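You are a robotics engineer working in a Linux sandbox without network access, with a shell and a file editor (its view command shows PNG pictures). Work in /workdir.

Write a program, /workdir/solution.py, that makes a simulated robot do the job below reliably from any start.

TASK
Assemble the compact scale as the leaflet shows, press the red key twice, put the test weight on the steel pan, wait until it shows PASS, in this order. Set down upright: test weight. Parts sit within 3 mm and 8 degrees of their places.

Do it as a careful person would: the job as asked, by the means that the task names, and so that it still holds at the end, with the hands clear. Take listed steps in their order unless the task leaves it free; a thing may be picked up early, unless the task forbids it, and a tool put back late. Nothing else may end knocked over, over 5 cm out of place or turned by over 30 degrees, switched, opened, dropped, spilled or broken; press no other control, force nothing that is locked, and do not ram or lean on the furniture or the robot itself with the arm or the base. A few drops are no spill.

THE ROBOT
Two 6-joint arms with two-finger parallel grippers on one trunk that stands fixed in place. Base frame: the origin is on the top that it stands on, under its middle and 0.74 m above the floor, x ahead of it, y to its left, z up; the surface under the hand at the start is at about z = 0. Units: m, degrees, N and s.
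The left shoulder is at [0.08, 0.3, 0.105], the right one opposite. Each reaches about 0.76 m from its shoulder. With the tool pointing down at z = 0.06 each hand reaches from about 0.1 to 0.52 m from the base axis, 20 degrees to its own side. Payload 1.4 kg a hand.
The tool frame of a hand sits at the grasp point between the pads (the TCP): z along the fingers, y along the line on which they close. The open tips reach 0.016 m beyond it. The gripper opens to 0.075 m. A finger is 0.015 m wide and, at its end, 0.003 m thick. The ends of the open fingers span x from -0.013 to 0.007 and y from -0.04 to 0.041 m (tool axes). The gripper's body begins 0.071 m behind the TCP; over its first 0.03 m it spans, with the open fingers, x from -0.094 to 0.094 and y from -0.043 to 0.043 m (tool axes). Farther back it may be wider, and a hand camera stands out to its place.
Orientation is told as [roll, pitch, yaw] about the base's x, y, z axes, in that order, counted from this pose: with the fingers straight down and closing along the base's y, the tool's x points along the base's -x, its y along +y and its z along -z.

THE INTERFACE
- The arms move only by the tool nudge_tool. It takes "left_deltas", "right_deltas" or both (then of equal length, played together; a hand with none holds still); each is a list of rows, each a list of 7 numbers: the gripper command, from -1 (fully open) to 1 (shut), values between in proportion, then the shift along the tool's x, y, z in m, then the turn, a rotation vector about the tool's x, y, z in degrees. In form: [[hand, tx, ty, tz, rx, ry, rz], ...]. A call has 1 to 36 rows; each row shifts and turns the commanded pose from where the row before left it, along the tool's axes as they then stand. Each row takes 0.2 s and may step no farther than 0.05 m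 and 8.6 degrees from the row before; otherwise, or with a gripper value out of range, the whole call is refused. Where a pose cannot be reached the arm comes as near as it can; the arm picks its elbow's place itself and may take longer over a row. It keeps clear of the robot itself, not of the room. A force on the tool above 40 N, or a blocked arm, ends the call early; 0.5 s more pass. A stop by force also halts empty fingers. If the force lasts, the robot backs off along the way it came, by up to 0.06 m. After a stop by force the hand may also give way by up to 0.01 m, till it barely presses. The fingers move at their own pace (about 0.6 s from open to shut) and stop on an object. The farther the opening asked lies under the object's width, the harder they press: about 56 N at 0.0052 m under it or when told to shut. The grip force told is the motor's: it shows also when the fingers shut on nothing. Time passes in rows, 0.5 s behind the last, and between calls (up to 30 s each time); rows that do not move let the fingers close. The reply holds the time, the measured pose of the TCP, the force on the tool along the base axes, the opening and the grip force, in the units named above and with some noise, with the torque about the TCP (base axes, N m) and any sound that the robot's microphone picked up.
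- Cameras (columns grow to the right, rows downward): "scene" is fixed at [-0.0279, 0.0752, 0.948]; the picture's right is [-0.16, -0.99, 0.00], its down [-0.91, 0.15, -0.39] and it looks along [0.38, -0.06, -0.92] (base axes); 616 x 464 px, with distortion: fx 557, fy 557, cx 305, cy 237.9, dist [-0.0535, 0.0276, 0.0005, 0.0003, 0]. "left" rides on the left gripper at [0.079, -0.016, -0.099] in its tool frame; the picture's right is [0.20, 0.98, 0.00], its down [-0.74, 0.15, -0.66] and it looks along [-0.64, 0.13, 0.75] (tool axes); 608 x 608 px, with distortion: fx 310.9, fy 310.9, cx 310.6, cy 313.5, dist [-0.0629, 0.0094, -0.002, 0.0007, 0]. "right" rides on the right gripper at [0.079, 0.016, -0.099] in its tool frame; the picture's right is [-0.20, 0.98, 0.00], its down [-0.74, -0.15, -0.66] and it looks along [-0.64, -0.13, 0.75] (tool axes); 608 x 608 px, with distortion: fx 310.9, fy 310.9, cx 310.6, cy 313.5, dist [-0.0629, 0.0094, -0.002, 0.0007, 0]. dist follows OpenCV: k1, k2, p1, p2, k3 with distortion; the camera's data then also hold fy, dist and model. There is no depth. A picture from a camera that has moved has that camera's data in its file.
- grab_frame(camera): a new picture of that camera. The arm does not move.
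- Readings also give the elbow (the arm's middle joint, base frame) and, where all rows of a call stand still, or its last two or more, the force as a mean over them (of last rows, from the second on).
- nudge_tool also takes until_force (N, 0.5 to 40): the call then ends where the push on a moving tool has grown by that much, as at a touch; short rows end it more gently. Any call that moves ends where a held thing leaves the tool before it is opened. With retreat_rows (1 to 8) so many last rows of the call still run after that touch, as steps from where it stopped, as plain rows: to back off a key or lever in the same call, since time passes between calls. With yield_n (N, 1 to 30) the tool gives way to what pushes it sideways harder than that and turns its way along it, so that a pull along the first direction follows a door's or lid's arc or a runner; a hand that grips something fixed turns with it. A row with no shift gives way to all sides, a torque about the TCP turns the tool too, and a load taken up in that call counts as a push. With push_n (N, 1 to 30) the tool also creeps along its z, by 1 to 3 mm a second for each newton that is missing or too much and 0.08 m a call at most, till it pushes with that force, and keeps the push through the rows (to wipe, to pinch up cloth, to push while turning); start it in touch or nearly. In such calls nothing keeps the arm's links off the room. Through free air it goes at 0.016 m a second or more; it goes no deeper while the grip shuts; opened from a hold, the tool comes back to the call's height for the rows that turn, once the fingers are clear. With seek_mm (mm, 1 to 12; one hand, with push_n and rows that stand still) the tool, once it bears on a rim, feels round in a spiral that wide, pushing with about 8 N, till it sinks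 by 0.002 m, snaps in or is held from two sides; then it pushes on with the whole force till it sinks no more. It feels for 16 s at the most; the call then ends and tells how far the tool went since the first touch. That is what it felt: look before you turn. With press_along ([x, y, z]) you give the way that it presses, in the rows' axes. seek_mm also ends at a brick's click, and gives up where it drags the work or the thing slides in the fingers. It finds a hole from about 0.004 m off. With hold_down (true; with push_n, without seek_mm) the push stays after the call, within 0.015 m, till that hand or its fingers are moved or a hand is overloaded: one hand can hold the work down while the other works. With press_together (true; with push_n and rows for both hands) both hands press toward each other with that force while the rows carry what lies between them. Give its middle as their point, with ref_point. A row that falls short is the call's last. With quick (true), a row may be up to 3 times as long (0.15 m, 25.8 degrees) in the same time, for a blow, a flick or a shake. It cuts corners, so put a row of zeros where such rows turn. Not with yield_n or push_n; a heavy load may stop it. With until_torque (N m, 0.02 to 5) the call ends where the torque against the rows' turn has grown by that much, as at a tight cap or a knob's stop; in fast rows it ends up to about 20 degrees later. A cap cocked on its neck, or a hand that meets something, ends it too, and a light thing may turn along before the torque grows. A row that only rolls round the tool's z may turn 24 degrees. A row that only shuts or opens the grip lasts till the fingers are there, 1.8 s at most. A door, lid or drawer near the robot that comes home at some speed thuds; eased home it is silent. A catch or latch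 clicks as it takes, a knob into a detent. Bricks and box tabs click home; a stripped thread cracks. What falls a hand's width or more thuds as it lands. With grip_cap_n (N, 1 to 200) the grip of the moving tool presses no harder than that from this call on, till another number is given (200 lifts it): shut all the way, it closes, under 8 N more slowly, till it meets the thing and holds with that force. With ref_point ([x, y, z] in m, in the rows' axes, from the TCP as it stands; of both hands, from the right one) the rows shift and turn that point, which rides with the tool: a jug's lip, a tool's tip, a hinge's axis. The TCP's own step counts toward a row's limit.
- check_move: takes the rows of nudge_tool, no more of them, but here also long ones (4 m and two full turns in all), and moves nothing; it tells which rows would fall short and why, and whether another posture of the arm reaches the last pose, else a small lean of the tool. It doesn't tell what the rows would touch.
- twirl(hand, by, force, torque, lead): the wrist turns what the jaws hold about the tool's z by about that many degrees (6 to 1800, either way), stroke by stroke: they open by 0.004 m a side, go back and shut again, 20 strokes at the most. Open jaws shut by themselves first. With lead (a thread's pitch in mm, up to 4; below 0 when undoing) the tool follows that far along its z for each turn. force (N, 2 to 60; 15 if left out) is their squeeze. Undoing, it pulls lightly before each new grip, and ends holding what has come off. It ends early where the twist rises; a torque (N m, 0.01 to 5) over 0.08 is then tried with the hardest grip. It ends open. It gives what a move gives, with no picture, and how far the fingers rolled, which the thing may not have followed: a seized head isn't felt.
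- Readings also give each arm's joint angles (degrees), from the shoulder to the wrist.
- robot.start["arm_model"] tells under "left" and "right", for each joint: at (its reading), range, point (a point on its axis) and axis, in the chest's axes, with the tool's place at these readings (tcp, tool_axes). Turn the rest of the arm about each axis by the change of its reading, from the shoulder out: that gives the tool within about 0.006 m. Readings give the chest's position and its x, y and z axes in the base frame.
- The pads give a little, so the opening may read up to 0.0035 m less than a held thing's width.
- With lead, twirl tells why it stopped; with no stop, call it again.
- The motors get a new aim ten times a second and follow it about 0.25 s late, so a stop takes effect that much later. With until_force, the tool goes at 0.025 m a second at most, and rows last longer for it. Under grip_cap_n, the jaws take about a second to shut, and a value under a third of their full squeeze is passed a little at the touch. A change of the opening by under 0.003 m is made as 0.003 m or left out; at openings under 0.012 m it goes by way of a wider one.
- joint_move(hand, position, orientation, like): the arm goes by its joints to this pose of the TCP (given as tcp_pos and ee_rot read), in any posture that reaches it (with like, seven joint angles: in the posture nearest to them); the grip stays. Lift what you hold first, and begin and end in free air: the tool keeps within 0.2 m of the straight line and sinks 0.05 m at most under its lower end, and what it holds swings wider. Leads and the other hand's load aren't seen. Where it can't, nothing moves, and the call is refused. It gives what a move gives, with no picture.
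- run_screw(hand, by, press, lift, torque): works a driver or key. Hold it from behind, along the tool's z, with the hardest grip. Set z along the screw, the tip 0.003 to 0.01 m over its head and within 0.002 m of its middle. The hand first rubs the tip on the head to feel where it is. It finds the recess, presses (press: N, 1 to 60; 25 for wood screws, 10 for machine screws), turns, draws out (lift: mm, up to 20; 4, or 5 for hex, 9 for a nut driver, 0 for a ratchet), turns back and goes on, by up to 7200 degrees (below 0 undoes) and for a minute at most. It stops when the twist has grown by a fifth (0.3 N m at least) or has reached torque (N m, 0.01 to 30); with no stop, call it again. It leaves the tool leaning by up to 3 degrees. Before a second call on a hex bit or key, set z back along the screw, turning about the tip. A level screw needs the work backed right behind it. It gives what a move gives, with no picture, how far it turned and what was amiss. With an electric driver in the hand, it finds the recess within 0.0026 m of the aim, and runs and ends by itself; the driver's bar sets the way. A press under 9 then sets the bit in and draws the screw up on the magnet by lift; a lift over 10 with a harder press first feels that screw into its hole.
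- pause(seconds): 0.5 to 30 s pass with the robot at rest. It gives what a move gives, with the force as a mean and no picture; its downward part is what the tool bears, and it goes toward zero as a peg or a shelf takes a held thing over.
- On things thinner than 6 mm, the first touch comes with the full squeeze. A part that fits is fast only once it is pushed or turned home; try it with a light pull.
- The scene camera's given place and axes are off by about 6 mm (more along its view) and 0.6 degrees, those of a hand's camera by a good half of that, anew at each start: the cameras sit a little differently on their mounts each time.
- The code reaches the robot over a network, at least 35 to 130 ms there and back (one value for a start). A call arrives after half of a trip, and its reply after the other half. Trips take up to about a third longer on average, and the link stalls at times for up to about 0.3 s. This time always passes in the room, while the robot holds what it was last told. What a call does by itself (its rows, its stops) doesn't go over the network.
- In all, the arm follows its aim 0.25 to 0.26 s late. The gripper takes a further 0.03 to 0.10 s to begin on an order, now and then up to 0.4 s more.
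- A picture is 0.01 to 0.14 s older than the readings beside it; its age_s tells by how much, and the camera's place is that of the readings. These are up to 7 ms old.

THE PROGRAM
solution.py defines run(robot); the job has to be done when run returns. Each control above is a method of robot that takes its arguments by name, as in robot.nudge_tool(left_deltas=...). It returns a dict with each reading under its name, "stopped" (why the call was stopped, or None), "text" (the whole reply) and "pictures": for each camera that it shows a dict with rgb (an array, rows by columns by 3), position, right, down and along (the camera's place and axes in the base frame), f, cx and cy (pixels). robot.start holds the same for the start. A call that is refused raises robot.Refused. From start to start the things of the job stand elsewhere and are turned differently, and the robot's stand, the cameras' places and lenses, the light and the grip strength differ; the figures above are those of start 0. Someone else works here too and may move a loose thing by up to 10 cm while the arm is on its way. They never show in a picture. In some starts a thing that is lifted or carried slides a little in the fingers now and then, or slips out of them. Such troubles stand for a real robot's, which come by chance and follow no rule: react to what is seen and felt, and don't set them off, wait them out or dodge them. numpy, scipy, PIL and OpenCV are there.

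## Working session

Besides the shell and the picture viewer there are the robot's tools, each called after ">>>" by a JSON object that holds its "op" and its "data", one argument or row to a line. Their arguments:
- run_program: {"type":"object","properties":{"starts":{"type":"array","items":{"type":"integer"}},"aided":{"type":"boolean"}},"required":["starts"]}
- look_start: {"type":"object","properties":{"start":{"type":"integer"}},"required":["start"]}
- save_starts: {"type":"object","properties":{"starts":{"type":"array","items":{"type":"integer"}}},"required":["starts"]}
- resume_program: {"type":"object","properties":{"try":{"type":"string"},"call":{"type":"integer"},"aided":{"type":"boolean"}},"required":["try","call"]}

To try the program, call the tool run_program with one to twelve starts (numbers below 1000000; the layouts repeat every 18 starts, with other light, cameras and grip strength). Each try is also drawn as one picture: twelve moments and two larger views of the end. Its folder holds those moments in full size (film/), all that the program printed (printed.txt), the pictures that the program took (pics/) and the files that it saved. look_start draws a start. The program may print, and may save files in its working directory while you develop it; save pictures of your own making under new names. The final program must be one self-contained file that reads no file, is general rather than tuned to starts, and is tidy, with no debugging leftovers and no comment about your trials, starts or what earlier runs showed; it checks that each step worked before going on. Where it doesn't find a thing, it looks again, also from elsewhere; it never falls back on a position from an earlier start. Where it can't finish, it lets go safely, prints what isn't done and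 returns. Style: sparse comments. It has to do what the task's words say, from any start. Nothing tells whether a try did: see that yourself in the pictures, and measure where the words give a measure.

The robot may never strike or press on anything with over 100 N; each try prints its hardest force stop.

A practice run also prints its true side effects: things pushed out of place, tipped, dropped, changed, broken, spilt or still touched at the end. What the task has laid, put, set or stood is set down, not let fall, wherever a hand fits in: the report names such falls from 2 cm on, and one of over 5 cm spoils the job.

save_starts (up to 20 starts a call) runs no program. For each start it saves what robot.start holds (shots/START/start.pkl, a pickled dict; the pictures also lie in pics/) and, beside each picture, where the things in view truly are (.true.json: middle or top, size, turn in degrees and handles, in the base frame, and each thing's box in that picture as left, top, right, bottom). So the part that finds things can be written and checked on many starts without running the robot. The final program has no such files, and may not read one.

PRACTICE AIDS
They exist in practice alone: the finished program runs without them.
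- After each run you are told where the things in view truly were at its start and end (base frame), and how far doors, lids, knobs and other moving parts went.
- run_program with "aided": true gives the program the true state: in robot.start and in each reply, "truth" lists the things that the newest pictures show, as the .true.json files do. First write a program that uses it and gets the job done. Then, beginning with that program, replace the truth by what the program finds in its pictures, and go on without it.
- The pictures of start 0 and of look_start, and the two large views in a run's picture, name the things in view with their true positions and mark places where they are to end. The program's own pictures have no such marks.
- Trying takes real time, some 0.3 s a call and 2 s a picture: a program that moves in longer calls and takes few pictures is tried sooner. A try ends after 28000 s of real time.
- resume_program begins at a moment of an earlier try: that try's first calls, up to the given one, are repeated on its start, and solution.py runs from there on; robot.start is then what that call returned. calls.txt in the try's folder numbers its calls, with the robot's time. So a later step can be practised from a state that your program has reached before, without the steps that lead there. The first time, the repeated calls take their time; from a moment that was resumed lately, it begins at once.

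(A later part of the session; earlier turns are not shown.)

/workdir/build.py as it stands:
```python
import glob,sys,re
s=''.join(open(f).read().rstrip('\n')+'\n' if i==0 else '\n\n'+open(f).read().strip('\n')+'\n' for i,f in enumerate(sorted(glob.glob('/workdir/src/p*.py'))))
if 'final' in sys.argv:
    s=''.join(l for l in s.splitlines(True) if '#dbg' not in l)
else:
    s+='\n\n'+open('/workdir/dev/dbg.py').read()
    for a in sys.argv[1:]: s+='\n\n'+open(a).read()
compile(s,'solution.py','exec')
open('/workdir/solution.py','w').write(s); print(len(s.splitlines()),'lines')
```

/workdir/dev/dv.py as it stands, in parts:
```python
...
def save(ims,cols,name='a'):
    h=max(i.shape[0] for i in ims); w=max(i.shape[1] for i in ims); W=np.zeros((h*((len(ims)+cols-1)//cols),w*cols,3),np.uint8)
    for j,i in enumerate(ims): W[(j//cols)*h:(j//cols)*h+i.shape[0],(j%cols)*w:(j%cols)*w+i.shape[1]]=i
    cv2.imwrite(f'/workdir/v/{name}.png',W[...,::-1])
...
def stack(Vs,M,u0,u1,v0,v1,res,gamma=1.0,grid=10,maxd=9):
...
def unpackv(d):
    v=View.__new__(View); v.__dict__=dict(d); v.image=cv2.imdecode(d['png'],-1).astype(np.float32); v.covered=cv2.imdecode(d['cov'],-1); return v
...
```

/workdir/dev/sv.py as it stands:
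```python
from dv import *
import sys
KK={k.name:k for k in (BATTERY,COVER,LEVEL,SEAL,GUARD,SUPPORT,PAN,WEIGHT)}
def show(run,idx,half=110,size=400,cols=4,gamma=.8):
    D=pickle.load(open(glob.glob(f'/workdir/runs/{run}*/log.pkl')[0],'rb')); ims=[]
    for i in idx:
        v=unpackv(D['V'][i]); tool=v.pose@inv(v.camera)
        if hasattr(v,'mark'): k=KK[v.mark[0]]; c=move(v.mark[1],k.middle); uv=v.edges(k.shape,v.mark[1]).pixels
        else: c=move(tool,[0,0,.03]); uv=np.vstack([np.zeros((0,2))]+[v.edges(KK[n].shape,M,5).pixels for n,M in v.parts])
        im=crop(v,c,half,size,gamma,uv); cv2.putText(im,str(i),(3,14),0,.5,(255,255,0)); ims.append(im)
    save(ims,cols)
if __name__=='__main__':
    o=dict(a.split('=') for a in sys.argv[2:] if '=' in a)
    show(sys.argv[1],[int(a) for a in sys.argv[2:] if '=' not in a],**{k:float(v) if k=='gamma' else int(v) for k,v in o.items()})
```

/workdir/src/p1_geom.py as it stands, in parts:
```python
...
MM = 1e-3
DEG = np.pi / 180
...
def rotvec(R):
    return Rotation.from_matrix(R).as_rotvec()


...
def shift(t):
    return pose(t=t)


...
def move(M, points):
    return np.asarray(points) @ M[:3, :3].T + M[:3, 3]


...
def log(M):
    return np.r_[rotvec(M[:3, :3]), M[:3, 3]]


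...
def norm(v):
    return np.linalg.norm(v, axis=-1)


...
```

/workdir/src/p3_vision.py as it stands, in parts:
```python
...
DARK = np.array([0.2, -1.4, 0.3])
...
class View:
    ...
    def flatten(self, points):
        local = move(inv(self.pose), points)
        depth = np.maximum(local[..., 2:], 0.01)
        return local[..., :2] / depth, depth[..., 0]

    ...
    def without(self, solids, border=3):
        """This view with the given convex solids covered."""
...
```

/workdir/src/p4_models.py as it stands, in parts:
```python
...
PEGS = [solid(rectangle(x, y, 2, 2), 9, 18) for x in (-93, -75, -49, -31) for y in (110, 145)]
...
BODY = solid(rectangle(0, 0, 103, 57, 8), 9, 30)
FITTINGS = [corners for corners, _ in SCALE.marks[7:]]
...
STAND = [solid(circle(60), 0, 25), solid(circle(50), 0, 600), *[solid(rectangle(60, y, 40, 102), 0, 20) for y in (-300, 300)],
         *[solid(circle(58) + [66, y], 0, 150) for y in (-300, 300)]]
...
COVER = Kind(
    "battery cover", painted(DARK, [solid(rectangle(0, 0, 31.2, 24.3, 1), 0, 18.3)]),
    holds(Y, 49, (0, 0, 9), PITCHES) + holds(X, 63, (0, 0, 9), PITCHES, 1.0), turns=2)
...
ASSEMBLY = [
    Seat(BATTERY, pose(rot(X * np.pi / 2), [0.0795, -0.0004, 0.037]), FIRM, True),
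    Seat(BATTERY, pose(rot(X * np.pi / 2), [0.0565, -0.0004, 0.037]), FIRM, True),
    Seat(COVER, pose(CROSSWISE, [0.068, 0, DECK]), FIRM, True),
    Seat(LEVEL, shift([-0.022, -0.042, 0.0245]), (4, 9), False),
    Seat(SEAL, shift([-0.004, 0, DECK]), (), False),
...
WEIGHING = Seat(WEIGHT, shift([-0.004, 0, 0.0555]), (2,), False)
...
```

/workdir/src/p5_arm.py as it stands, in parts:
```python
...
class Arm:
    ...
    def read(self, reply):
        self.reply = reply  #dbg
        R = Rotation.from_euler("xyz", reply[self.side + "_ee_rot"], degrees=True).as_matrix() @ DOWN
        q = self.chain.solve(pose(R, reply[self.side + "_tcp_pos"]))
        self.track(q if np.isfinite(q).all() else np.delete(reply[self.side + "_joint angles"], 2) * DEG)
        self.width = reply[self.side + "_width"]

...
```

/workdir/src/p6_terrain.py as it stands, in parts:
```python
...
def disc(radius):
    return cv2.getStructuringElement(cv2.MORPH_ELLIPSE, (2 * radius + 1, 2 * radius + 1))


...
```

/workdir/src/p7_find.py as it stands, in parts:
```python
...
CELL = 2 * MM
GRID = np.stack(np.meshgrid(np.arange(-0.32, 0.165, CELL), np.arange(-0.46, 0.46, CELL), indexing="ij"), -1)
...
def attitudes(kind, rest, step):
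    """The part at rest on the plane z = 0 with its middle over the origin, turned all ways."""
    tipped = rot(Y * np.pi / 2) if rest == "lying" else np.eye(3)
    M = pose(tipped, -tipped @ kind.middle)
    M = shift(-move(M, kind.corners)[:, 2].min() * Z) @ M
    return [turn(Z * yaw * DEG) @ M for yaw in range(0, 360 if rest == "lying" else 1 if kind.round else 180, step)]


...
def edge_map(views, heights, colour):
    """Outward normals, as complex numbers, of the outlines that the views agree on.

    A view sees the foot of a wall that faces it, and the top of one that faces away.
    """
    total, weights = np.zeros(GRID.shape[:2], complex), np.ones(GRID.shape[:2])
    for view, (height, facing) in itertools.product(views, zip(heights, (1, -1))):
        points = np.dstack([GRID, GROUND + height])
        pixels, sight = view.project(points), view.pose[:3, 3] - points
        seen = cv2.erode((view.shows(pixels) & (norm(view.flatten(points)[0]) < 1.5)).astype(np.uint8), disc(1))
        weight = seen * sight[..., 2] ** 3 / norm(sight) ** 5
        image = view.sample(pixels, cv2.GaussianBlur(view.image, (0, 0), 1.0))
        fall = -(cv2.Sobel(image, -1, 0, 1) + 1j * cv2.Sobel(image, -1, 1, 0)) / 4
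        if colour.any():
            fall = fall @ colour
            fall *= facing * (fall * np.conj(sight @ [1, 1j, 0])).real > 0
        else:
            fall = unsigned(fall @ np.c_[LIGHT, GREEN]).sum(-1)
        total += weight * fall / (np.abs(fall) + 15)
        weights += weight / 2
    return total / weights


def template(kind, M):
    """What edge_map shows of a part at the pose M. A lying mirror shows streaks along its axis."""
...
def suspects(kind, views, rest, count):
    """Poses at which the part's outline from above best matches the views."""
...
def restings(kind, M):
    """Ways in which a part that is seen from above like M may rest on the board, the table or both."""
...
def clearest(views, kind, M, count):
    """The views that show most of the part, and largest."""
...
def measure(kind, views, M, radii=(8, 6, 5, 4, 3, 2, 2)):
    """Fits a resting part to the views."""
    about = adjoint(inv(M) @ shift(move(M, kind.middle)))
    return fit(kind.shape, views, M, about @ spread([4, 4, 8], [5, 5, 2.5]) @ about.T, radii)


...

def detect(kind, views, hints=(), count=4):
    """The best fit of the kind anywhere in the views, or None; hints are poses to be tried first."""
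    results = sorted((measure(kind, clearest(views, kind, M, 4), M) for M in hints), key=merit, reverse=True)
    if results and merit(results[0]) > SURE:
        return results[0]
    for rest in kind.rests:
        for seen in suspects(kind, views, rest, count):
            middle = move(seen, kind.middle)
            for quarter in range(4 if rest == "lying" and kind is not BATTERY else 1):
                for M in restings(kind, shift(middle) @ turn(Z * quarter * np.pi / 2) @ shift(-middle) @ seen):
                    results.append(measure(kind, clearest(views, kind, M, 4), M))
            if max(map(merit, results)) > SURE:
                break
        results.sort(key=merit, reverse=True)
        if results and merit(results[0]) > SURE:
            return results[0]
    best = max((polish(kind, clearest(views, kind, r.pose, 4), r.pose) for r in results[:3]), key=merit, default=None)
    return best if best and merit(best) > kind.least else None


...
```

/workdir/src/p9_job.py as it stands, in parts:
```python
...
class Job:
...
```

View /workdir/v/a.png

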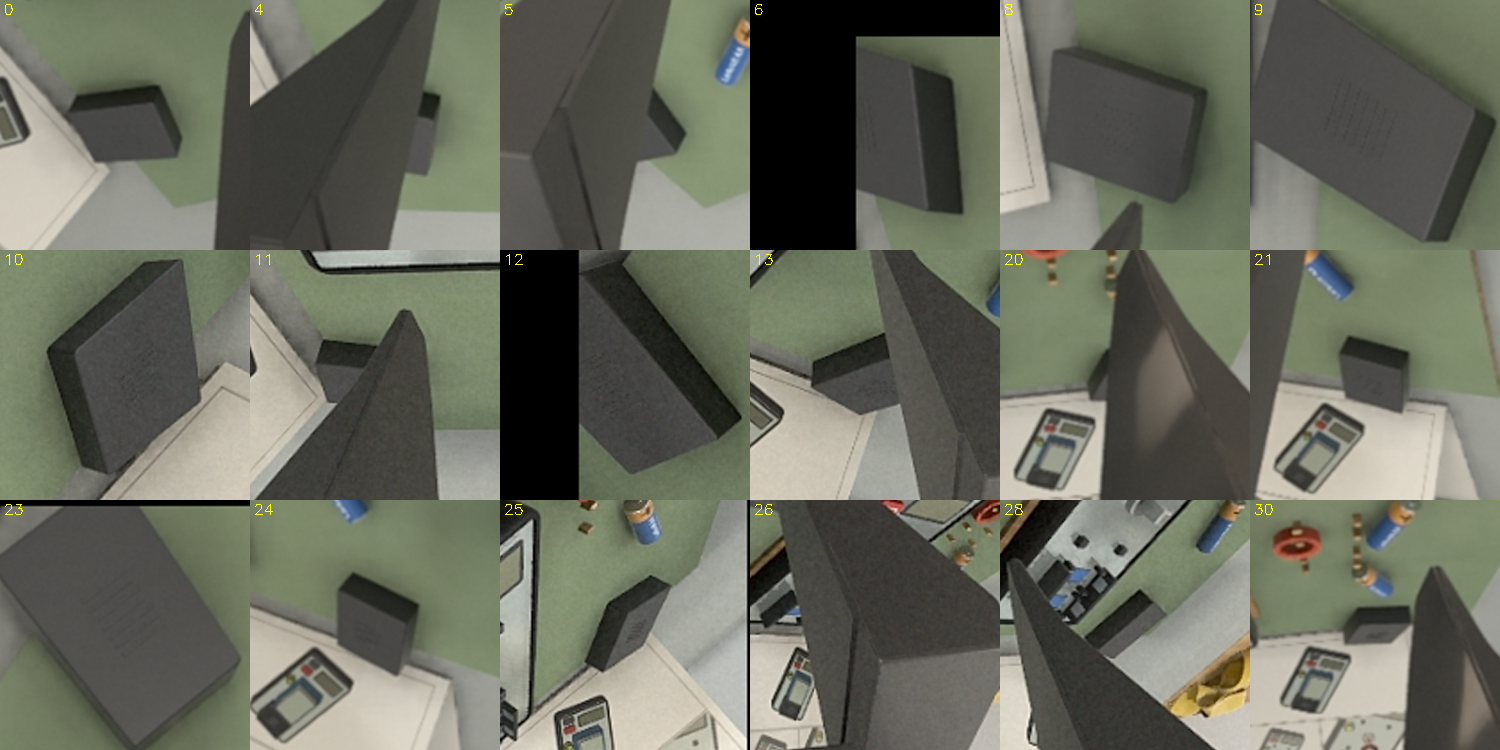

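```bash
cd /workdir/dev; cat > c2.py <<'E'
from sv import *
D=pickle.load(open('/workdir/runs/022_start0/log.pkl','rb'))
V=[unpackv(d) for d in D['V']]
clutter=[BODY,*FITTINGS,*PEGS,*[move(D['base'],c) for c in STAND]]
parts=V[25].parts
sol=[move(M,c) for n,M in parts for c in KK[n].solids]
for n in (20,30,40):
    C=[v.without(clutter+sol,1) for v in V[:n]]
    print(n,[getattr(v,'known',None) for v in C[n-10:]])
    for M in suspects(COVER,C,'standing',4):
        print(' sus',(M[:3,3]/MM).round(1),round(rotvec(M[:3,:3])[2]/DEG))
        for R in restings(COVER,M):
            cl=clearest(C,COVER,R,4); r=measure(COVER,cl,R); print('     ',[ [i for i,c in enumerate(C) if c is v][0] for v in cl],round(r.score,2),r.count,(move(r.pose,COVER.middle)/MM).round(1))
E
python3 c2.py
```

```text
20 [True, True, True, True, True, True, True, True, True, True]
 sus [   0. -242.    0.] 0
      [17, 19, 16] 0.22 48 [  -1.1 -241.4   20.3]
      [17, 16, 18, 19] 0.22 58 [  -1.5 -240.4    9.2]
      [17, 19] 0.27 26 [  -1.5 -250.8   26.8]
 sus [-182. -194.    0.] 0
      [16, 19, 18] 0.19 46 [-176.8 -192.2    6. ]
 sus [ -62. -126.    0.] 0
      [18, 12, 19, 10] 0.24 80 [ -61.4 -125.8   19.1]
 sus [ -62. -140.    0.] 0
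      [18, 19, 16, 12] 0.22 63 [ -61.5 -139.7   19. ]
30 [True, True, True, True, True, True, True, True, True, True]
 sus [ -64. -126.    0.] 0
      [12, 19, 18, 25] 0.29 93 [ -61.6 -126.    18.3]
 sus [-186. -194.    0.] 0
      [16, 19, 25, 18] 0.18 50 [-184.3 -192.9    9.3]
 sus [   0. -284.    0.] 0
      [28, 17, 27, 18] 0.37 129 [  -0.3 -284.7   16.1]
      [17, 28, 27, 29] 0.51 170 [  -1.4 -286.1    4.9]
      [28, 17, 27, 16] 0.41 146 [   0.4 -286.4   11.4]
 sus [   0. -242.    0.] 0
      [17, 19, 16, 27] 0.3 79 [  -0.9 -241.7   19.6]
      [17, 16, 27, 18] 0.28 67 [  -2.2 -239.8   10. ]
      [17, 19] 0.27 26 [  -1.5 -250.8   26.8]
40 [True, True, True, True, True, True, True, True, True, True]
 sus [-186. -194.    0.] 0
      [16, 19, 35, 25] 0.18 51 [-183.5 -192.8   10.7]
 sus [ -64. -126.    0.] 0
      [12, 19, 18, 25] 0.29 93 [ -61.6 -126.    18.3]
 sus [   0. -284.    0.] 0
      [38, 28, 17, 27] 0.47 168 [  -0.3 -284.7   15.1]
      [38, 17, 28, 27] 0.58 197 [  -1.4 -285.3    3. ]
      [28, 38, 17, 27] 0.46 165 [  -0.3 -286.4   11. ]
 sus [   0. -242.    0.] 0
      [38, 17, 19, 16] 0.23 72 [  -0.7 -239.4   20.3]
      [17, 38, 16, 27] 0.34 96 [  -1.9 -239.5    9.4]
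      [38, 17, 19] 0.28 45 [  -1.  -248.8   26.9]
```

```bash
cd /workdir/dev; cat > c2.py <<'E'
from sv import *
D=pickle.load(open('/workdir/runs/022_start0/log.pkl','rb'))
V=[unpackv(d) for d in D['V']]
clutter=[BODY,*FITTINGS,*PEGS,*[move(D['base'],c) for c in STAND]]
parts=V[25].parts
print([(n,(M[:3,3]/MM).round()) for n,M in parts], [(n,(M[:3,3]/MM).round()) for n,M in V[-1].parts])
sol=[move(M,c) for n,M in parts for c in KK[n].solids]
C=[v.without(clutter+sol,1) for v in V[:20]]
f=edge_map(C,[0,.0183],DARK)
im=cv2.cvtColor(np.dstack([(np.angle(f)%(2*np.pi))/2/np.pi*179,0*np.abs(f)+255,np.clip(np.abs(f)*255,0,255)]).astype(np.uint8),cv2.COLOR_HSV2RGB)
im=cv2.resize(im[::-1,::-1],None,fx=2,fy=2)
a=[ (v.image*(1-.6*v.covered[...,None])).astype(np.uint8) for v in (C[8],C[9],C[10])]
save([im]+a,2)
E
python3 c2.py
```

```text
[('battery', array([-92., 169.,  17.])), ('battery', array([ -1., 160.,  17.])), ('pan guard', array([  -2., -260.,   10.])), ('dust seal', array([-75., 110.,   8.])), ('pan support', array([ -65., -125.,   13.])), ('steel pan', array([ 108., -146.,    8.])), ('bubble level', array([-127.,  225.,    9.])), ('test weight', array([-152., -189.,   20.]))] [('battery', array([-92., 169.,  17.])), ('battery', array([ -1., 160.,  17.])), ('pan guard', array([  -2., -260.,   10.])), ('dust seal', array([-75., 110.,   8.])), ('pan support', array([ -65., -125.,   13.])), ('steel pan', array([ 108., -146.,    8.])), ('bubble level', array([-127.,  225.,    9.])), ('test weight', array([-152., -189.,   20.]))]
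```

View /workdir/v/a.png

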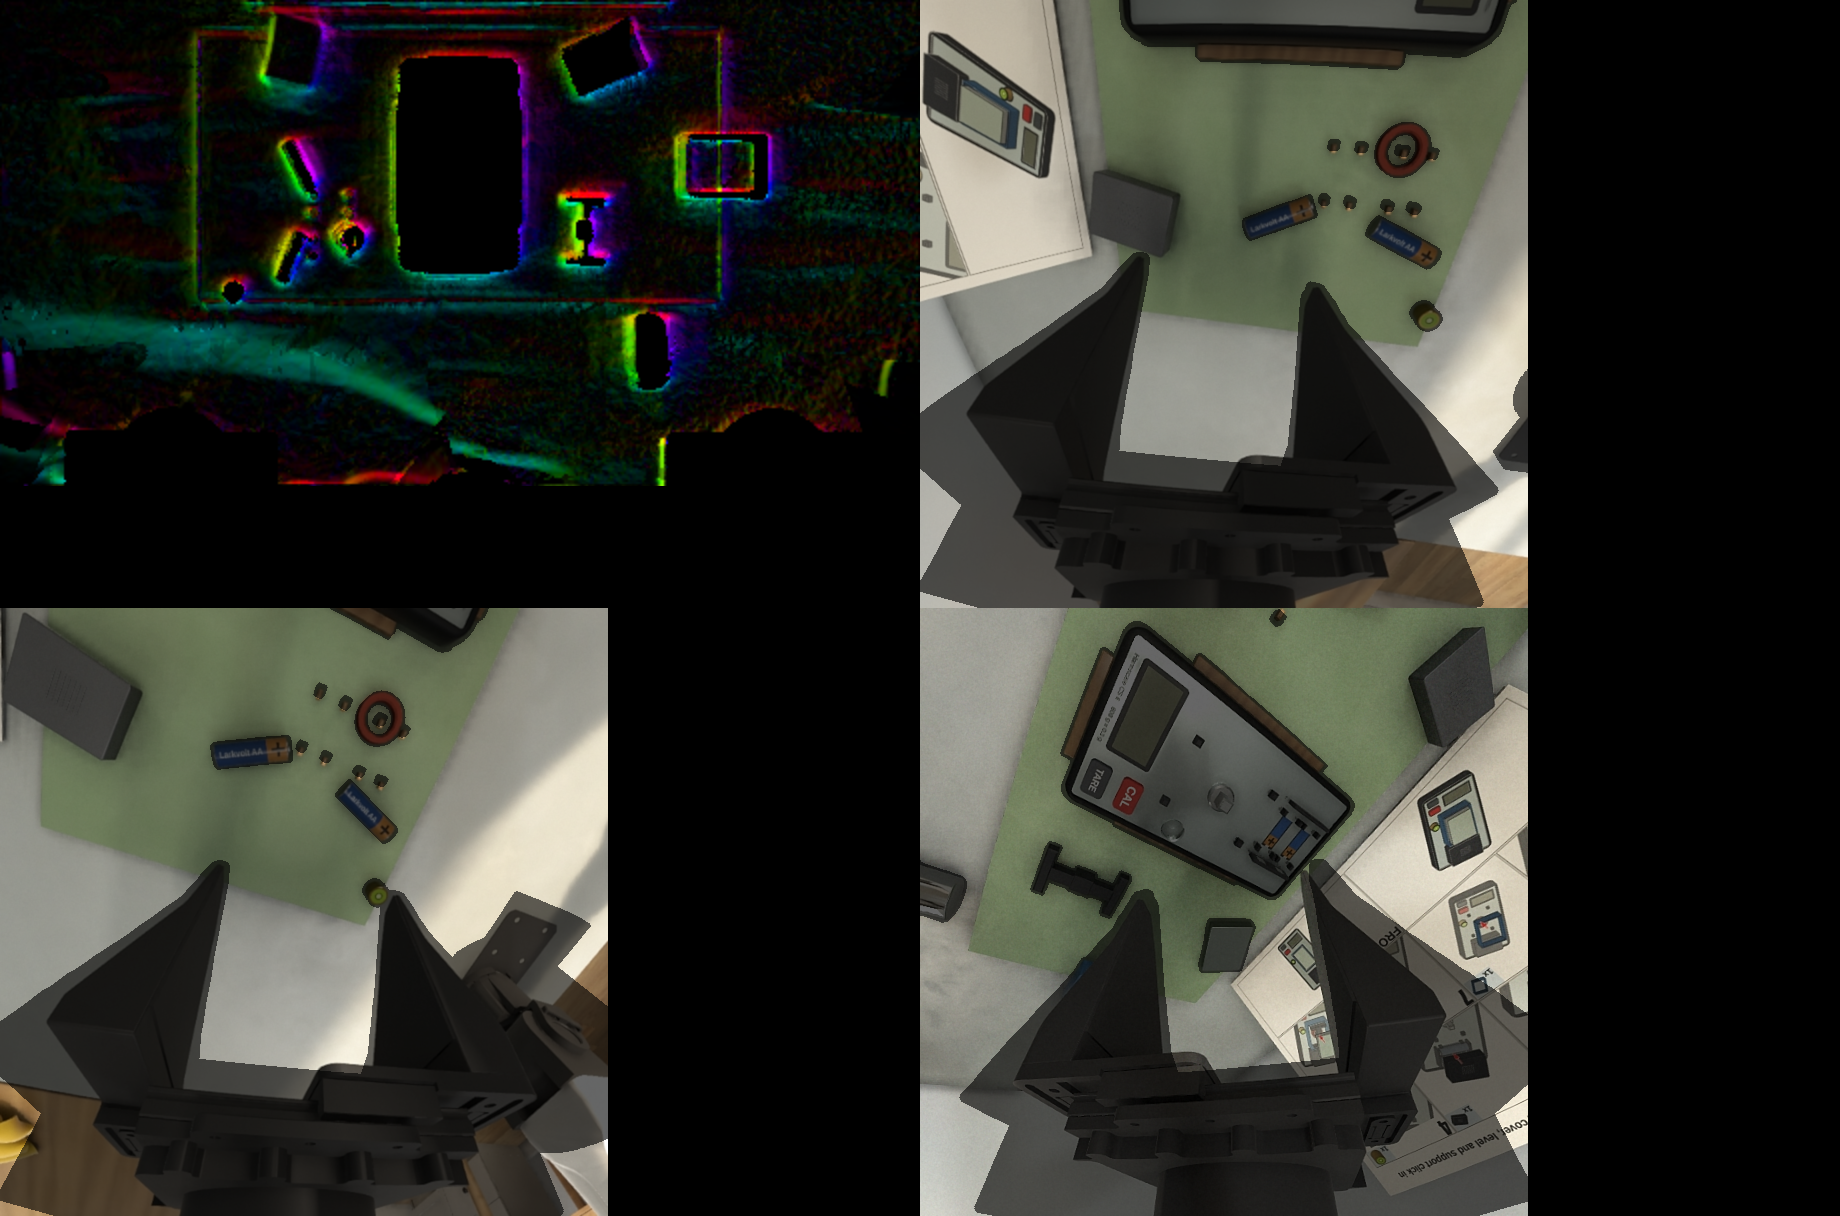

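```bash
cd /workdir/dev; cat >> c2.py <<'E'
poses=attitudes(COVER,'standing',10)
R=np.array([sum(cv2.filter2D(np.float32(p(f)),-1,np.float32(p(k))) for p in (np.real,np.imag)) for k in (template(COVER,M) for M in poses)])
best=cv2.GaussianBlur(R.max(0),(0,0),.8)
peaks=np.argwhere((best==cv2.dilate(best,disc(5)))&(best>.05))
for i,j in sorted(peaks,key=lambda p:-best[tuple(p)])[:12]: print((GRID[i,j]/MM).round(),best[i,j].round(3),R[:,i,j].argmax()*10)
i,j=int((.112+.32)/CELL),int((.166+.46)/CELL)
z=cv2.resize(im[:120,230:370],None,fx=6,fy=6,interpolation=0)
save([z,stack(V[:20],shift([0,0,.027]),60,170,110,220,.15)[::-1,::-1].transpose(1,0,2)],2)
E
python3 c2.py
```

```text
[('battery', array([-92., 169.,  17.])), ('battery', array([ -1., 160.,  17.])), ('pan guard', array([  -2., -260.,   10.])), ('dust seal', array([-75., 110.,   8.])), ('pan support', array([ -65., -125.,   13.])), ('steel pan', array([ 108., -146.,    8.])), ('bubble level', array([-127.,  225.,    9.])), ('test weight', array([-152., -189.,   20.]))] [('battery', array([-92., 169.,  17.])), ('battery', array([ -1., 160.,  17.])), ('pan guard', array([  -2., -260.,   10.])), ('dust seal', array([-75., 110.,   8.])), ('pan support', array([ -65., -125.,   13.])), ('steel pan', array([ 108., -146.,    8.])), ('bubble level', array([-127.,  225.,    9.])), ('test weight', array([-152., -189.,   20.]))]
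[   0. -242.] 0.437 0
[-182. -194.] 0.403 0
[ -62. -126.] 0.403 0
[ -62. -140.] 0.389 0
[-168. -194.] 0.38 0
[   0. -286.] 0.337 0
[110. 166.] 0.335 170
[ 112. -160.] 0.302 20
[ -76. -136.] 0.299 160
[ -8. 172.] 0.295 20
[142. 164.] 0.273 0
[  4. 146.] 0.265 30
```

View /workdir/v/a.png

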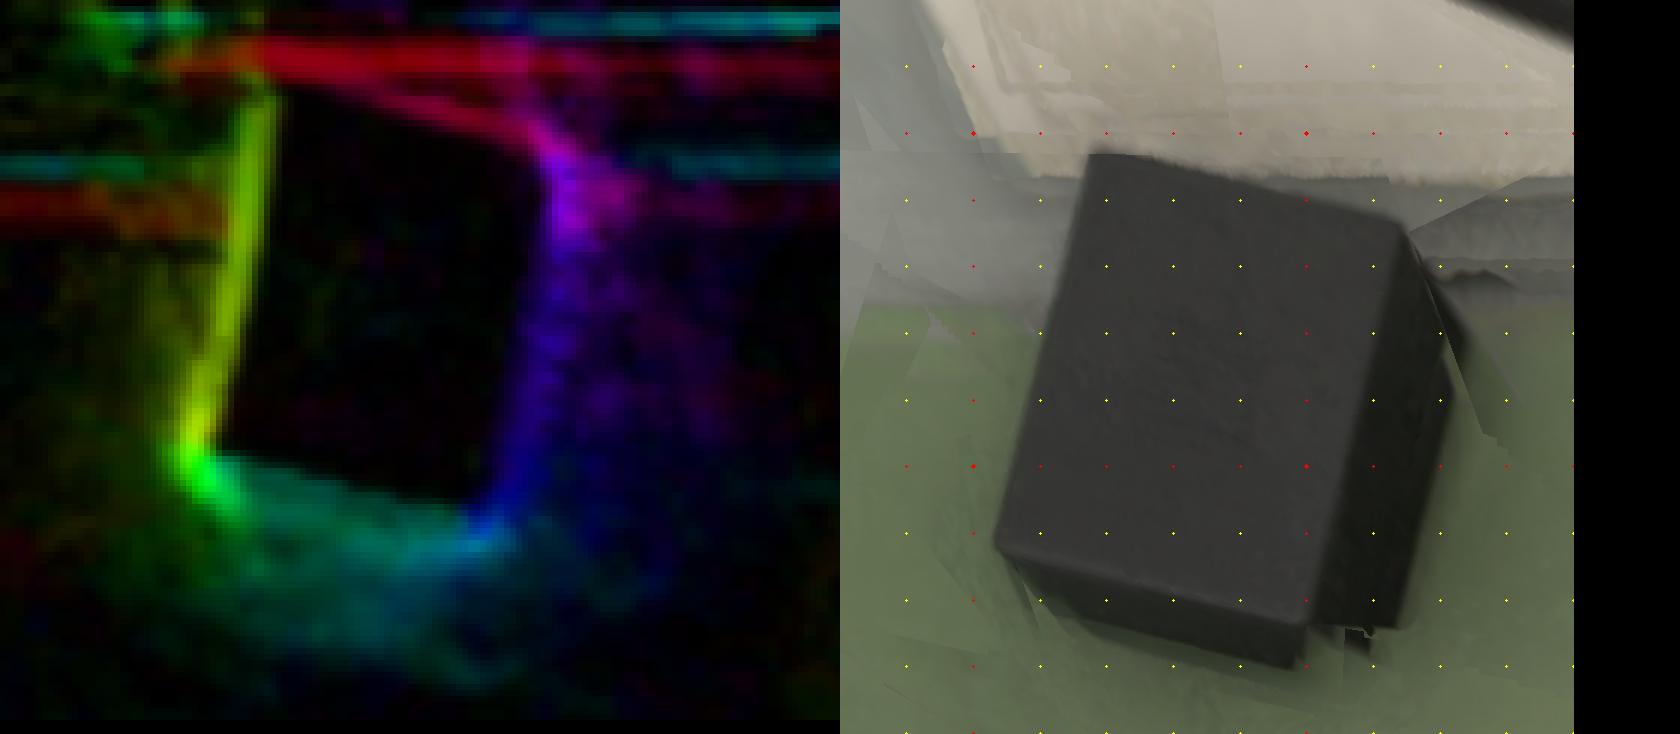

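```bash
cd /workdir; python3 - <<'E'
import re
p='src/p7_find.py'; s=open(p).read()
s=s.replace("(norm(view.flatten(points)[0]) < 1.5)).astype(np.uint8), disc(1))","(norm(view.flatten(points)[0]) < 1.5)).astype(np.uint8), disc(2))")
s=s.replace("def detect(kind, views, hints=(), count=4):","def detect(kind, views, hints=(), count=8):")
open(p,'w').write(s)
E
cd dev; cat > d3.py <<'E'
from sv import *
import sys
def datasets(pats):
    for r in pats:
        for f in sorted(glob.glob(f'/workdir/runs/{r}/log.pkl')):
            D=pickle.load(open(f,'rb')); D['name']=f.split('/')[-2]
            if 'things' in D: V=[unpackv(d) for d in D['V'] if d['tag']!='close']; T=D['things']
            else:
                V=[unpackv(d) for d in D['V'][:20]]; T=[t for v in V[::-1] for t in (v.truth or [])]
            yield D,V,T
if __name__=='__main__':
  for D,V,T in datasets(sys.argv[1:]):
    clutter=[BODY,*FITTINGS,*PEGS,*[move(D['base'],c) for c in STAND]]; sol=[]; t0=time.time(); print(D['name'],end=': ')
    for k in sorted([s.kind for s in ASSEMBLY+[WEIGHING]],key=Job.ORDER.index):
        r=detect(k,[v.without(clutter+sol,1) for v in V])
        if r is None: print(k.name,'NONE',end=' | '); continue
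        c=move(r.pose,k.middle); sol+=[move(r.pose,s) for s in k.solids]
        ts=[t for t in T if t['name'].endswith(k.name)]
        e=min([norm(t['centre']-D['S']-c) for t in ts])/MM if ts else -1
        print(f"{k.name.split()[-1][:3]} {r.score:.2f} {e:.1f}",end=' | ')
    print(round(time.time()-t0),flush=True)
E
(python3 d3.py 009_start* 010_start1* 022_start0 > /tmp/a.txt 2>&1 &  python3 d3.py 010_start[456] 018* 022_start3 021* > /tmp/b.txt 2>&1; wait); cat /tmp/a.txt /tmp/b.txt | cut -c1-200
```

```text
009_start0: bat 0.95 1.1 | bat 0.95 1.0 | gua 0.91 0.6 | sea 0.76 0.8 | sup 0.77 1.2 | cov 0.96 1.1 | pan 0.99 2.3 | lev 0.91 0.6 | wei 0.68 0.8 | 42
009_start5: bat 0.95 9.5 | bat 0.89 9.2 | gua 0.63 1.3 | sea 0.81 9.9 | sup 0.87 1.5 | cov 0.97 9.8 | pan 0.84 2.1 | bubble level NONE | wei 0.45 2.5 | 52
010_start11: bat 0.96 1.2 | bat 0.74 0.7 | gua 0.91 2.0 | sea 0.93 1.4 | sup 0.84 1.3 | cov 0.96 0.8 | pan 0.99 0.8 | lev 0.84 0.6 | wei 0.59 1.6 | 38
010_start14: bat 0.94 0.8 | bat 0.93 0.9 | gua 0.94 1.8 | sea 0.88 0.5 | sup 0.81 1.9 | cov 0.94 0.7 | pan 1.00 0.2 | lev 0.85 0.5 | wei 0.66 1.1 | 33
010_start15: bat 0.96 1.4 | bat 0.81 0.4 | gua 0.95 1.7 | sea 0.89 3.3 | sup 0.78 1.3 | cov 1.00 3.8 | pan 0.94 0.6 | lev 0.64 1.6 | wei 0.64 1.6 | 40
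022_start0: bat 0.95 0.7 | bat 0.98 1.1 | gua 0.92 0.6 | sea 0.81 2.0 | sup 0.78 1.3 | cov 0.92 0.8 | pan 0.99 1.2 | lev 0.94 0.4 | wei 0.66 1.2 | 30
010_start4: bat 0.94 0.9 | bat 0.94 1.2 | gua 0.90 1.2 | sea 0.92 0.3 | sup 0.73 1.3 | cov 0.97 0.4 | pan 0.97 1.1 | lev 0.83 0.6 | wei 0.70 0.8 | 43
010_start5: bat 0.95 1.2 | bat 0.95 0.8 | gua 0.94 1.7 | sea 0.89 1.1 | sup 0.82 1.9 | cov 0.95 1.7 | pan 0.99 1.4 | lev 0.83 0.9 | wei 0.68 0.9 | 41
010_start6: bat 0.97 0.8 | bat 0.88 1.2 | gua 0.94 1.5 | sea 0.80 0.8 | sup 0.86 1.9 | cov 0.96 1.0 | pan 0.98 0.5 | lev 0.87 0.9 | wei 0.69 1.1 | 45
022_start3: bat 0.93 1.1 | bat 0.90 1.1 | gua 0.95 0.7 | sea 0.82 0.2 | sup 0.92 0.9 | cov 0.89 0.5 | pan 0.98 0.3 | lev 0.77 0.3 | wei 0.62 0.4 | 45
021_start9: bat 0.94 0.3 | bat 0.89 0.7 | gua 0.83 0.5 | sea 0.70 0.8 | sup 0.90 0.9 | cov 0.97 0.7 | pan 1.00 0.4 | lev 0.94 0.3 | wei 0.70 0.7 | 33
```

```bash
cd /workdir; grep -v "align\| cal \|found\|inspect" runs/022_start3/log.txt | cut -c1-150
```

```text
c71 v21 PLAN battery left 1.06 False 0.01 [79.5 -0.4 37.0] [-0.1 -0.0 -1.0]
c77 v22 hover True 0.90 79 [-0.4 -0.1 0.0] [-1.0 0.1 1.4]
c78 v22 down [0.0 0.3 -0.1 -0.6 -0.7 -1.1]
c79 v22 shut 12.70 14.00 39.40
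c81 v23 held True 0.83 0.87 39 [-0.0 -0.1 -0.0 0.2 0.0 0.2] 12.70 err[-0.9 0.8 0.3] tilt 175
c85 v24   wide 0.69 31 0.67 30 [-0.0 0.5 -0.1 0.7 0.0 -0.0]
c85 v24 held True 0.95 0.69 31 [-0.0 0.2 0.0 0.4 0.0 0.3] 12.70 err[-0.3 -0.3 -0.4] tilt 161
c85 v24 off [0.2 1.1 -2.8] [0.2 0.0 0.4]
c87 v25 held True 0.93 0.73 32 [-0.0 -0.1 -0.0 0.4 -0.0 0.3] 12.70 err[-0.0 -0.8 -0.0] tilt 160
c87 v25 within 6.50 [0.5 -0.4 5.0] [-0.2 -0.0 0.0] [0.5 -0.2 2.3] 
c88 v25 push 5 [-0.2 -0.6 3.2] [-0.1 -0.0 -0.1] [-0.1 0.0 3.7] 
c89 v25 push 8 [-0.6 -0.8 1.6] [-0.1 -0.0 -0.1] [-0.4 0.9 7.3] 
c90 v25 push 12 [-1.0 -0.7 -2.9] [0.1 0.0 0.0] [-0.1 0.9 11.0] snap
c93 v25 DONE battery
c99 v27 PLAN battery left 4.84 True 0.01 [22.0 116.0 16.0] [-0.0 -0.0 -1.0]
c105 v28 hover True 0.89 80 [0.1 0.1 0.0] [-1.4 -1.7 0.5]
c106 v28 down [0.2 -0.1 0.0 -0.8 -0.4 -0.5]
c107 v28 shut 13.00 14.00 39.40
c109 v29 held True 1.00 0.82 40 [-0.0 0.1 0.1 0.5 -0.0 0.6] 13.00 err[1.1 0.3 -0.6] tilt 1
c112 v30 held True 0.91 0.74 37 [-0.0 -0.3 0.1 0.4 -0.1 0.5] 13.00 err[0.2 0.7 -0.6] tilt 1
c115 v30 aside [22.0 116.0 16.0]
c123 v32 PLAN battery left 2.84 False 0.01 [56.5 -0.4 37.0] [0.1 0.1 -1.0]
c129 v33 hover True 0.90 80 [0.1 0.2 0.1] [0.7 2.3 0.4]
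c130 v33 down [0.4 0.1 -0.1 -0.9 -0.7 -0.9]
c131 v33 shut 12.70 14.00 37.30
c133 v34 held True 0.94 0.79 34 [0.0 0.4 -0.0 0.5 -0.3 0.6] 12.70 err[0.6 1.7 -1.1] tilt 1
c137 v35   wide 0.65 28 0.71 30 [0.1 3.3 -0.4 3.6 -0.7 -3.4]
c137 v35 held True 0.89 0.65 28 [-0.0 0.5 -0.0 0.6 -0.2 0.5] 12.70 err[0.5 -1.8 -0.9] tilt 1
c137 v35 off [-0.0 0.6 -0.5] [0.1 -0.0 0.2]
c139 v36 held True 0.87 0.76 32 [-0.0 0.4 -0.0 0.7 -0.3 0.6] 12.70 err[0.1 -2.0 -1.2] tilt 1
c139 v36 within 6.50 [0.6 -1.6 2.8] [-0.3 0.0 0.2] [-1.2 0.4 1.5] 
c140 v36 push 5 [0.9 -1.5 1.2] [-0.1 0.0 0.2] [-0.2 0.1 7.4] 
c141 v36 push 8 [-0.0 -1.7 -2.7] [-0.1 0.0 0.1] [-0.2 0.9 6.9] snap
c144 v36 DONE battery
c150 v38 PLAN battery cover left 1.94 False 0.05 [68.0 0.0 30.0] [0.4 0.1 -0.9]
c156 v39 hover True 0.98 139 [-0.2 -0.2 -0.2] [0.1 0.9 2.8]
c159 v39 down [0.1 0.2 -0.1 0.6 0.1 0.5]
c160 v39 shut 48.40 49.00 35.70
c162 v40 held True 0.88 0.99 103 [0.0 0.3 0.1 1.0 -0.1 1.8] 48.40 err[-0.3 0.6 0.3] tilt 0
c166 v41 held True 0.69 0.82 88 [-0.0 2.9 0.1 0.4 -0.1 0.8] 48.40 err[0.3 -0.3 -1.3] tilt 1
c166 v41 off [0.3 0.7 -2.5] [-2.4 0.1 0.0]
c169 v42   wide 0.68 72 0.86 55 [-0.1 -39.9 0.1 -0.1 -0.0 4.5]
c169 v42 held True 0.72 0.68 72 [-0.1 3.9 0.2 0.2 -0.1 0.5] 48.40 err[0.2 0.3 -1.8] tilt 3
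c169 v42 off [-0.8 -0.7 2.0] [-1.1 -0.1 0.4]
c171 v43 held True 0.72 0.76 82 [-0.4 7.1 0.2 -0.8 0.0 -0.2] 48.40 err[-0.3 0.5 -2.5] tilt 4
c171 v43 within 6.50 [-0.3 0.5 3.4] [-3.4 0.2 -0.2] [-0.4 0.6 1.0] 
c172 v43 push 5 [-0.3 1.1 -1.2] [-2.9 0.4 -0.3] [-0.2 1.2 2.8] 
c173 v43 push 8 [-0.4 1.4 -2.2] [-2.8 0.4 -0.2] [0.1 2.0 7.8] 
c174 v43 push 12 [-0.7 2.1 -3.1] [-2.5 0.6 -0.4] [-1.5 0.9 10.7] 
c175 v43 push 16 [-0.3 2.6 -4.4] [-2.1 0.8 -0.4] [1.4 -0.8 15.1] 
c176 v43 push 21 [-0.6 3.6 -6.3] [-1.6 1.2 -0.5] [-2.5 1.8 19.1] snap
c179 v43 DONE battery cover
c185 v45 PLAN bubble level left 0.00 False 0.02 [-22.0 -42.0 24.5] [-0.0 -0.0 -1.0]
c191 v46 hover True 0.83 54 [0.0 0.2 -0.1] [-1.4 0.3 -0.4]
c192 v46 down [0.0 0.1 0.2 0.7 -0.4 -0.8]
c193 v46 shut 14.60 16.00 38.50
c195 v47 held True 1.00 1.00 31 [-0.0 -0.4 0.0 0.3 -0.2 0.2] 14.60 err[1.3 0.1 -0.2] tilt 1
c199 v48 held True 0.99 0.94 29 [-0.0 -1.3 0.0 0.2 -0.2 0.2] 14.60 err[0.7 -0.4 -0.4] tilt 1
c199 v48 off [0.7 0.6 1.1] [0.3 0.7 0.0]
c201 v49 held True 0.99 0.84 26 [-0.0 -0.6 0.0 0.2 -0.2 0.2] 14.60 err[0.8 -0.4 -0.3] tilt 2
c201 v49 within 6.50 [-0.2 -0.4 2.7] [-0.0 -0.8 -0.0] [3.5 -0.4 2.4] 
c202 v49 push 4 [0.7 0.7 -1.6] [0.3 -1.1 -0.0] [0.2 0.4 3.8] 
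c203 v49 push 9 [1.1 1.2 -2.4] [0.3 -1.4 -0.0] [-0.1 -0.5 10.4] 
c205 v50 held True 0.99 0.73 22 [-0.1 -0.0 0.0 0.4 -0.1 0.3] 14.60 err[1.0 0.3 -0.9] tilt 2
c205 v50 within 2.50 [1.0 0.3 -0.9] [0.0 -1.9 -0.0] [1.1 -1.1 4.0] 
c213 v52 SEATED bubble level 0.74 [0.1 -0.0 0.6] [-0.1 0.0 0.0] 0.74 [0.0 0.0 0.9] [-0.1 -0.0 0.0] err[0.1 -0.0 0.6] tilt 0
c213 v52 DONE bubble level
c219 v54 PLAN dust seal left 0.70 False 0.03 [-4.0 0.0 30.0] [0.0 -0.0 -1.0]
c225 v55 hover True 0.93 105 [0.0 -0.4 -0.2] [-1.8 -0.0 -1.2]
c226 v55 down [-0.2 -0.2 -0.0 -1.2 0.4 -1.2]
c227 v55 shut 28.80 30.00 11.50
c229 v56 held True 0.95 0.75 65 [0.0 1.0 -0.0 1.4 -0.3 0.9] 28.80 err[1.2 -0.9 -1.1] tilt 0
c235 v57 held True 0.98 0.82 72 [0.2 1.4 -0.0 1.4 -0.3 1.0] 28.80 err[1.6 0.3 -1.4] tilt 2
c235 v57 off [-0.4 0.3 -0.7] [0.4 -0.4 -0.0]
c237 v58 held True 0.97 0.72 63 [0.2 1.6 -0.0 1.4 -0.2 0.8] 28.80 err[0.7 0.2 -2.0] tilt 1
c237 v58 within 9.00 [-0.3 -0.8 2.7] [0.0 -0.2 -0.0] [0.7 -1.0 1.8] 
c245 v60 SEATED dust seal 0.73 [-1.1 -1.4 1.3] [3.8 -4.8 0.0] 0.77 [-1.2 -1.3 1.6] [5.0 -8.0 0.0] err[-0.1 -0.4 -0.4] tilt 10
c251 v62 PLAN dust seal left 0.78 False 0.03 [-4.0 0.0 30.0] [0.1 0.1 -1.0]
c257 v63 hover True 0.72 86 [-0.3 -0.2 0.0] [0.1 0.5 1.0]
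c258 v63 down [0.3 0.2 -0.1 -0.6 -0.7 0.7]
c260 v63 shut 28.80 30.00 21.90
c262 v64   wide 0.36 33 0.92 94 [-0.0 9.8 -0.0 -3.0 0.1 -1.8]
c262 v64 held True 0.98 0.92 94 [-0.0 -0.0 0.0 -0.0 0.0 -0.0] 28.80 err[-0.4 0.0 1.4] tilt 1
c266 v65 held True 0.99 0.91 95 [0.0 1.0 -0.0 0.2 -0.0 -0.3] 28.80 err[0.2 -0.6 0.9] tilt 1
c266 v65 off [-0.8 -0.6 -0.4] [-0.2 -1.0 -0.0]
c268 v66 held True 0.99 0.75 79 [0.1 1.7 0.1 0.2 -0.0 -0.3] 28.80 err[0.6 0.0 0.1] tilt 1
c268 v66 within 9.00 [-0.4 0.0 -0.2] [-0.1 -0.7 -0.0] [-0.6 0.1 1.6] 
c276 v68 SEATED dust seal 0.73 [-0.4 -0.2 -0.6] [-1.1 -1.1 0.0] 0.73 [-0.4 -0.3 -0.7] [-1.4 -1.5 0.0] err[0.6 -0.2 -0.3] tilt 0
c276 v68 DONE dust seal
c284 v70 PLAN pan guard right 1.45 False 0.06 [-4.0 0.0 30.0] [0.1 0.3 -1.0]
c290 v71 hover True 0.71 272 [0.4 -0.4 -0.2] [-2.2 1.3 0.1]
c291 v71 down [-0.1 0.1 -0.1 -0.2 1.0 0.2]
c292 v71 shut 58.90 60.00 21.30
c294 v72 held True 0.92 0.75 272 [-0.2 -0.1 -0.1 0.9 0.0 0.7] 58.90 err[0.9 -0.0 0.2] tilt 12
c298 v73 held True 0.95 0.71 255 [-0.1 0.0 -0.3 0.8 0.2 0.6] 58.90 err[-0.1 -1.1 1.1] tilt 0
c298 v73 off [-0.1 -1.1 4.2] [0.2 0.1 -0.2]
c300 v74   wide 0.38 137 0.41 133 [0.1 -11.4 -0.1 3.1 0.2 7.1]
c300 v74 held True 0.95 0.38 137 [0.0 0.0 -0.1 0.9 0.1 0.7] 58.90 err[0.6 -0.0 1.3] tilt 0
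c300 v74 within 6.50 [-0.4 -0.0 0.4] [0.1 -0.1 -0.1] [0.6 1.1 3.8] 
c301 v74 push 4 [-0.6 0.0 -0.7] [0.1 -0.1 0.1] [2.1 -0.2 6.7] 
c303 v75   wide 0.40 143 0.42 139 [0.2 -11.7 -0.0 3.2 0.2 7.1]
c303 v75 held True 0.95 0.40 143 [0.0 -0.3 -0.1 0.9 0.1 0.8] 58.90 err[0.7 -0.9 1.1] tilt 0
c303 v75 within 2.50 [-0.3 0.1 0.2] [0.2 0.2 -0.0] [1.4 0.7 2.9] 
c311 v77 SEATED pan guard 0.51 [-0.3 0.3 -0.3] [-0.5 -0.2 -0.2] 0.51 [-0.4 0.3 -0.3] [-0.5 -0.2 -0.2] err[0.7 -0.7 0.6] tilt 0
c311 v77 DONE pan guard
c319 v79 PLAN pan support left 0.70 False 0.02 [-4.0 0.0 39.5] [0.0 0.0 -1.0]
c325 v80 hover True 0.85 138 [-0.0 0.6 0.1] [-1.5 1.2 -1.1]
c328 v80 down [0.1 -0.1 -0.5 0.0 -0.7 -0.6]
c329 v80 shut 15.20 16.00 39.80
c331 v81 held True 0.92 0.99 108 [-0.0 -0.2 0.2 1.2 0.0 0.6] 15.20 err[-0.8 0.4 1.1] tilt 0
c335 v82   wide 0.61 67 0.62 67 [-0.0 0.1 0.2 1.4 -0.0 0.4]
c335 v82 held True 0.96 0.61 67 [-0.1 -0.6 0.1 1.2 0.1 0.4] 15.20 err[-0.1 -0.7 1.3] tilt 1
c335 v82 off [-0.1 -0.7 -0.6] [0.0 0.6 -0.3]
c337 v83   wide 0.45 49 0.62 69 [0.1 19.7 0.1 -2.8 0.2 2.4]
c337 v83 held True 0.97 0.45 49 [0.0 -2.0 -0.0 0.9 0.1 0.3] 15.20 err[-0.4 -0.3 1.1] tilt 1
c337 v83 within 6.50 [-0.4 -0.3 3.7] [0.1 1.4 0.0] [0.3 -0.7 0.4] 
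c338 v83 push 5 [-0.4 -0.2 1.6] [0.1 1.3 0.1] [-1.1 1.5 4.2] 
c339 v83 push 8 [-0.2 0.2 0.8] [0.4 1.4 0.1] [0.1 0.1 9.7] 
c340 v83 push 12 [-0.0 0.3 0.4] [0.5 1.4 0.2] [-0.8 0.6 12.0] 
c341 v83 push 16 [0.3 0.5 -0.7] [0.7 1.5 0.1] [-1.1 0.9 16.4] snap
c344 v83 DONE pan support
c352 v85 PLAN steel pan right 0.46 False 0.05 [-4.0 0.0 45.5] [0.1 -0.0 -1.0]
c358 v86 hover True 0.89 143 [0.5 -0.3 0.1] [-0.3 -0.6 0.3]
c359 v86 down [-0.0 -0.1 -0.1 0.3 0.2 -0.9]
c360 v86 shut 48.40 49.00 23.10
c362 v87 held True 0.94 0.85 104 [-0.3 0.3 -0.3 1.2 0.0 0.9] 48.40 err[0.9 -1.0 -1.1] tilt 0
c366 v88 held True 0.96 0.97 120 [-0.3 0.3 -0.2 1.1 0.1 1.3] 48.40 err[1.1 -0.0 -0.3] tilt 1
c366 v88 off [-0.9 1.0 0.5] [-0.3 0.2 0.0]
c368 v89 held True 0.96 0.98 122 [-0.5 0.2 -0.3 0.9 0.3 1.7] 48.40 err[-0.1 -0.5 0.4] tilt 0
c368 v89 within 6.50 [-0.1 -0.5 -0.1] [-0.2 -0.0 -0.2] [0.7 2.0 1.2] 
c369 v89 push 3 [-0.2 -0.4 -0.8] [-0.2 -0.0 0.0] [-1.1 -0.6 0.7] 
c371 v90 held True 0.95 0.90 113 [-0.5 0.3 -0.3 0.9 0.3 1.6] 48.40 err[0.2 -0.5 0.1] tilt 0
c371 v90 within 2.50 [0.2 -0.5 -0.4] [-0.1 -0.2 -0.2] [0.3 -0.1 2.3] 
c379 v92 SEATED steel pan 0.93 [-0.2 -0.2 -0.6] [0.1 -0.0 0.2] 0.93 [-0.2 -0.2 -0.6] [0.1 -0.0 0.2] err[-0.2 -0.2 -0.1] tilt 0
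c379 v92 DONE steel pan
c386 v93 pressing 4 [-1.2 0.9 -8.4] [-0.4 -1.4 5.0] click
c390 v94 display CAL CAL
c395 v95 pressing 4 [-0.3 2.0 -8.4] [-1.2 -0.7 4.4] click
c399 v96 display SOOO SOOO
c407 v98 PLAN test weight left 0.50 False 0.04 [-4.0 0.0 55.5] [-0.1 -0.1 -1.0]
c415 v99 hover True 0.69 119 [0.3 0.3 -0.4] [-1.0 0.9 0.3]
c418 v99 down [-0.2 -0.1 0.1 -0.5 1.4 1.1]
c419 v99 shut 37.50 38.00 59.70
c421 v100   wide 0.66 90 0.68 93 [-0.2 0.0 -0.1 0.4 0.1 0.5]
c421 v100 held True 0.99 0.66 90 [-0.2 0.0 -0.1 0.4 0.1 0.5] 37.50 err[-0.3 -0.8 -0.6] tilt 2
c428 v101   wide 0.68 92 0.68 93 [-0.0 0.5 -0.1 0.6 0.2 -0.5]
c428 v101 held True 0.98 0.68 92 [-0.1 0.6 -0.0 0.2 0.2 0.3] 37.50 err[-0.1 -1.0 0.8] tilt 1
c428 v101 off [0.9 -0.0 3.3] [0.5 0.0 -0.0]
c430 v102 held True 0.98 0.73 99 [-0.5 0.1 -0.1 0.3 0.1 0.3] 37.50 err[0.3 -0.9 1.1] tilt 0
c430 v102 within 6.50 [-0.7 0.1 0.6] [-0.3 0.1 0.0] [0.9 -0.1 -4.4] 
c431 v102 push 2 [-0.6 1.3 -1.0] [-0.1 -0.2 -0.0] [-2.4 1.7 -0.6] 
c433 v103 held True 0.98 0.72 98 [-0.4 0.3 -0.1 0.2 0.2 0.3] 37.50 err[0.3 -0.9 0.9] tilt 0
c433 v103 within 2.50 [-0.7 0.1 0.4] [-0.3 -0.1 0.0] [1.4 -1.3 2.2] 
c441 v105 SEATED test weight 0.73 [-0.5 0.4 0.3] [-0.4 -0.0 0.0] 0.72 [-0.6 0.4 0.5] [-0.6 0.1 0.0] err[0.5 -0.6 0.8] tilt 0
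c441 v105 DONE test weight
c444 v106 display PASS PASS
```

```bash
cd /workdir; python3 build.py
```

```text
1599 lines
```

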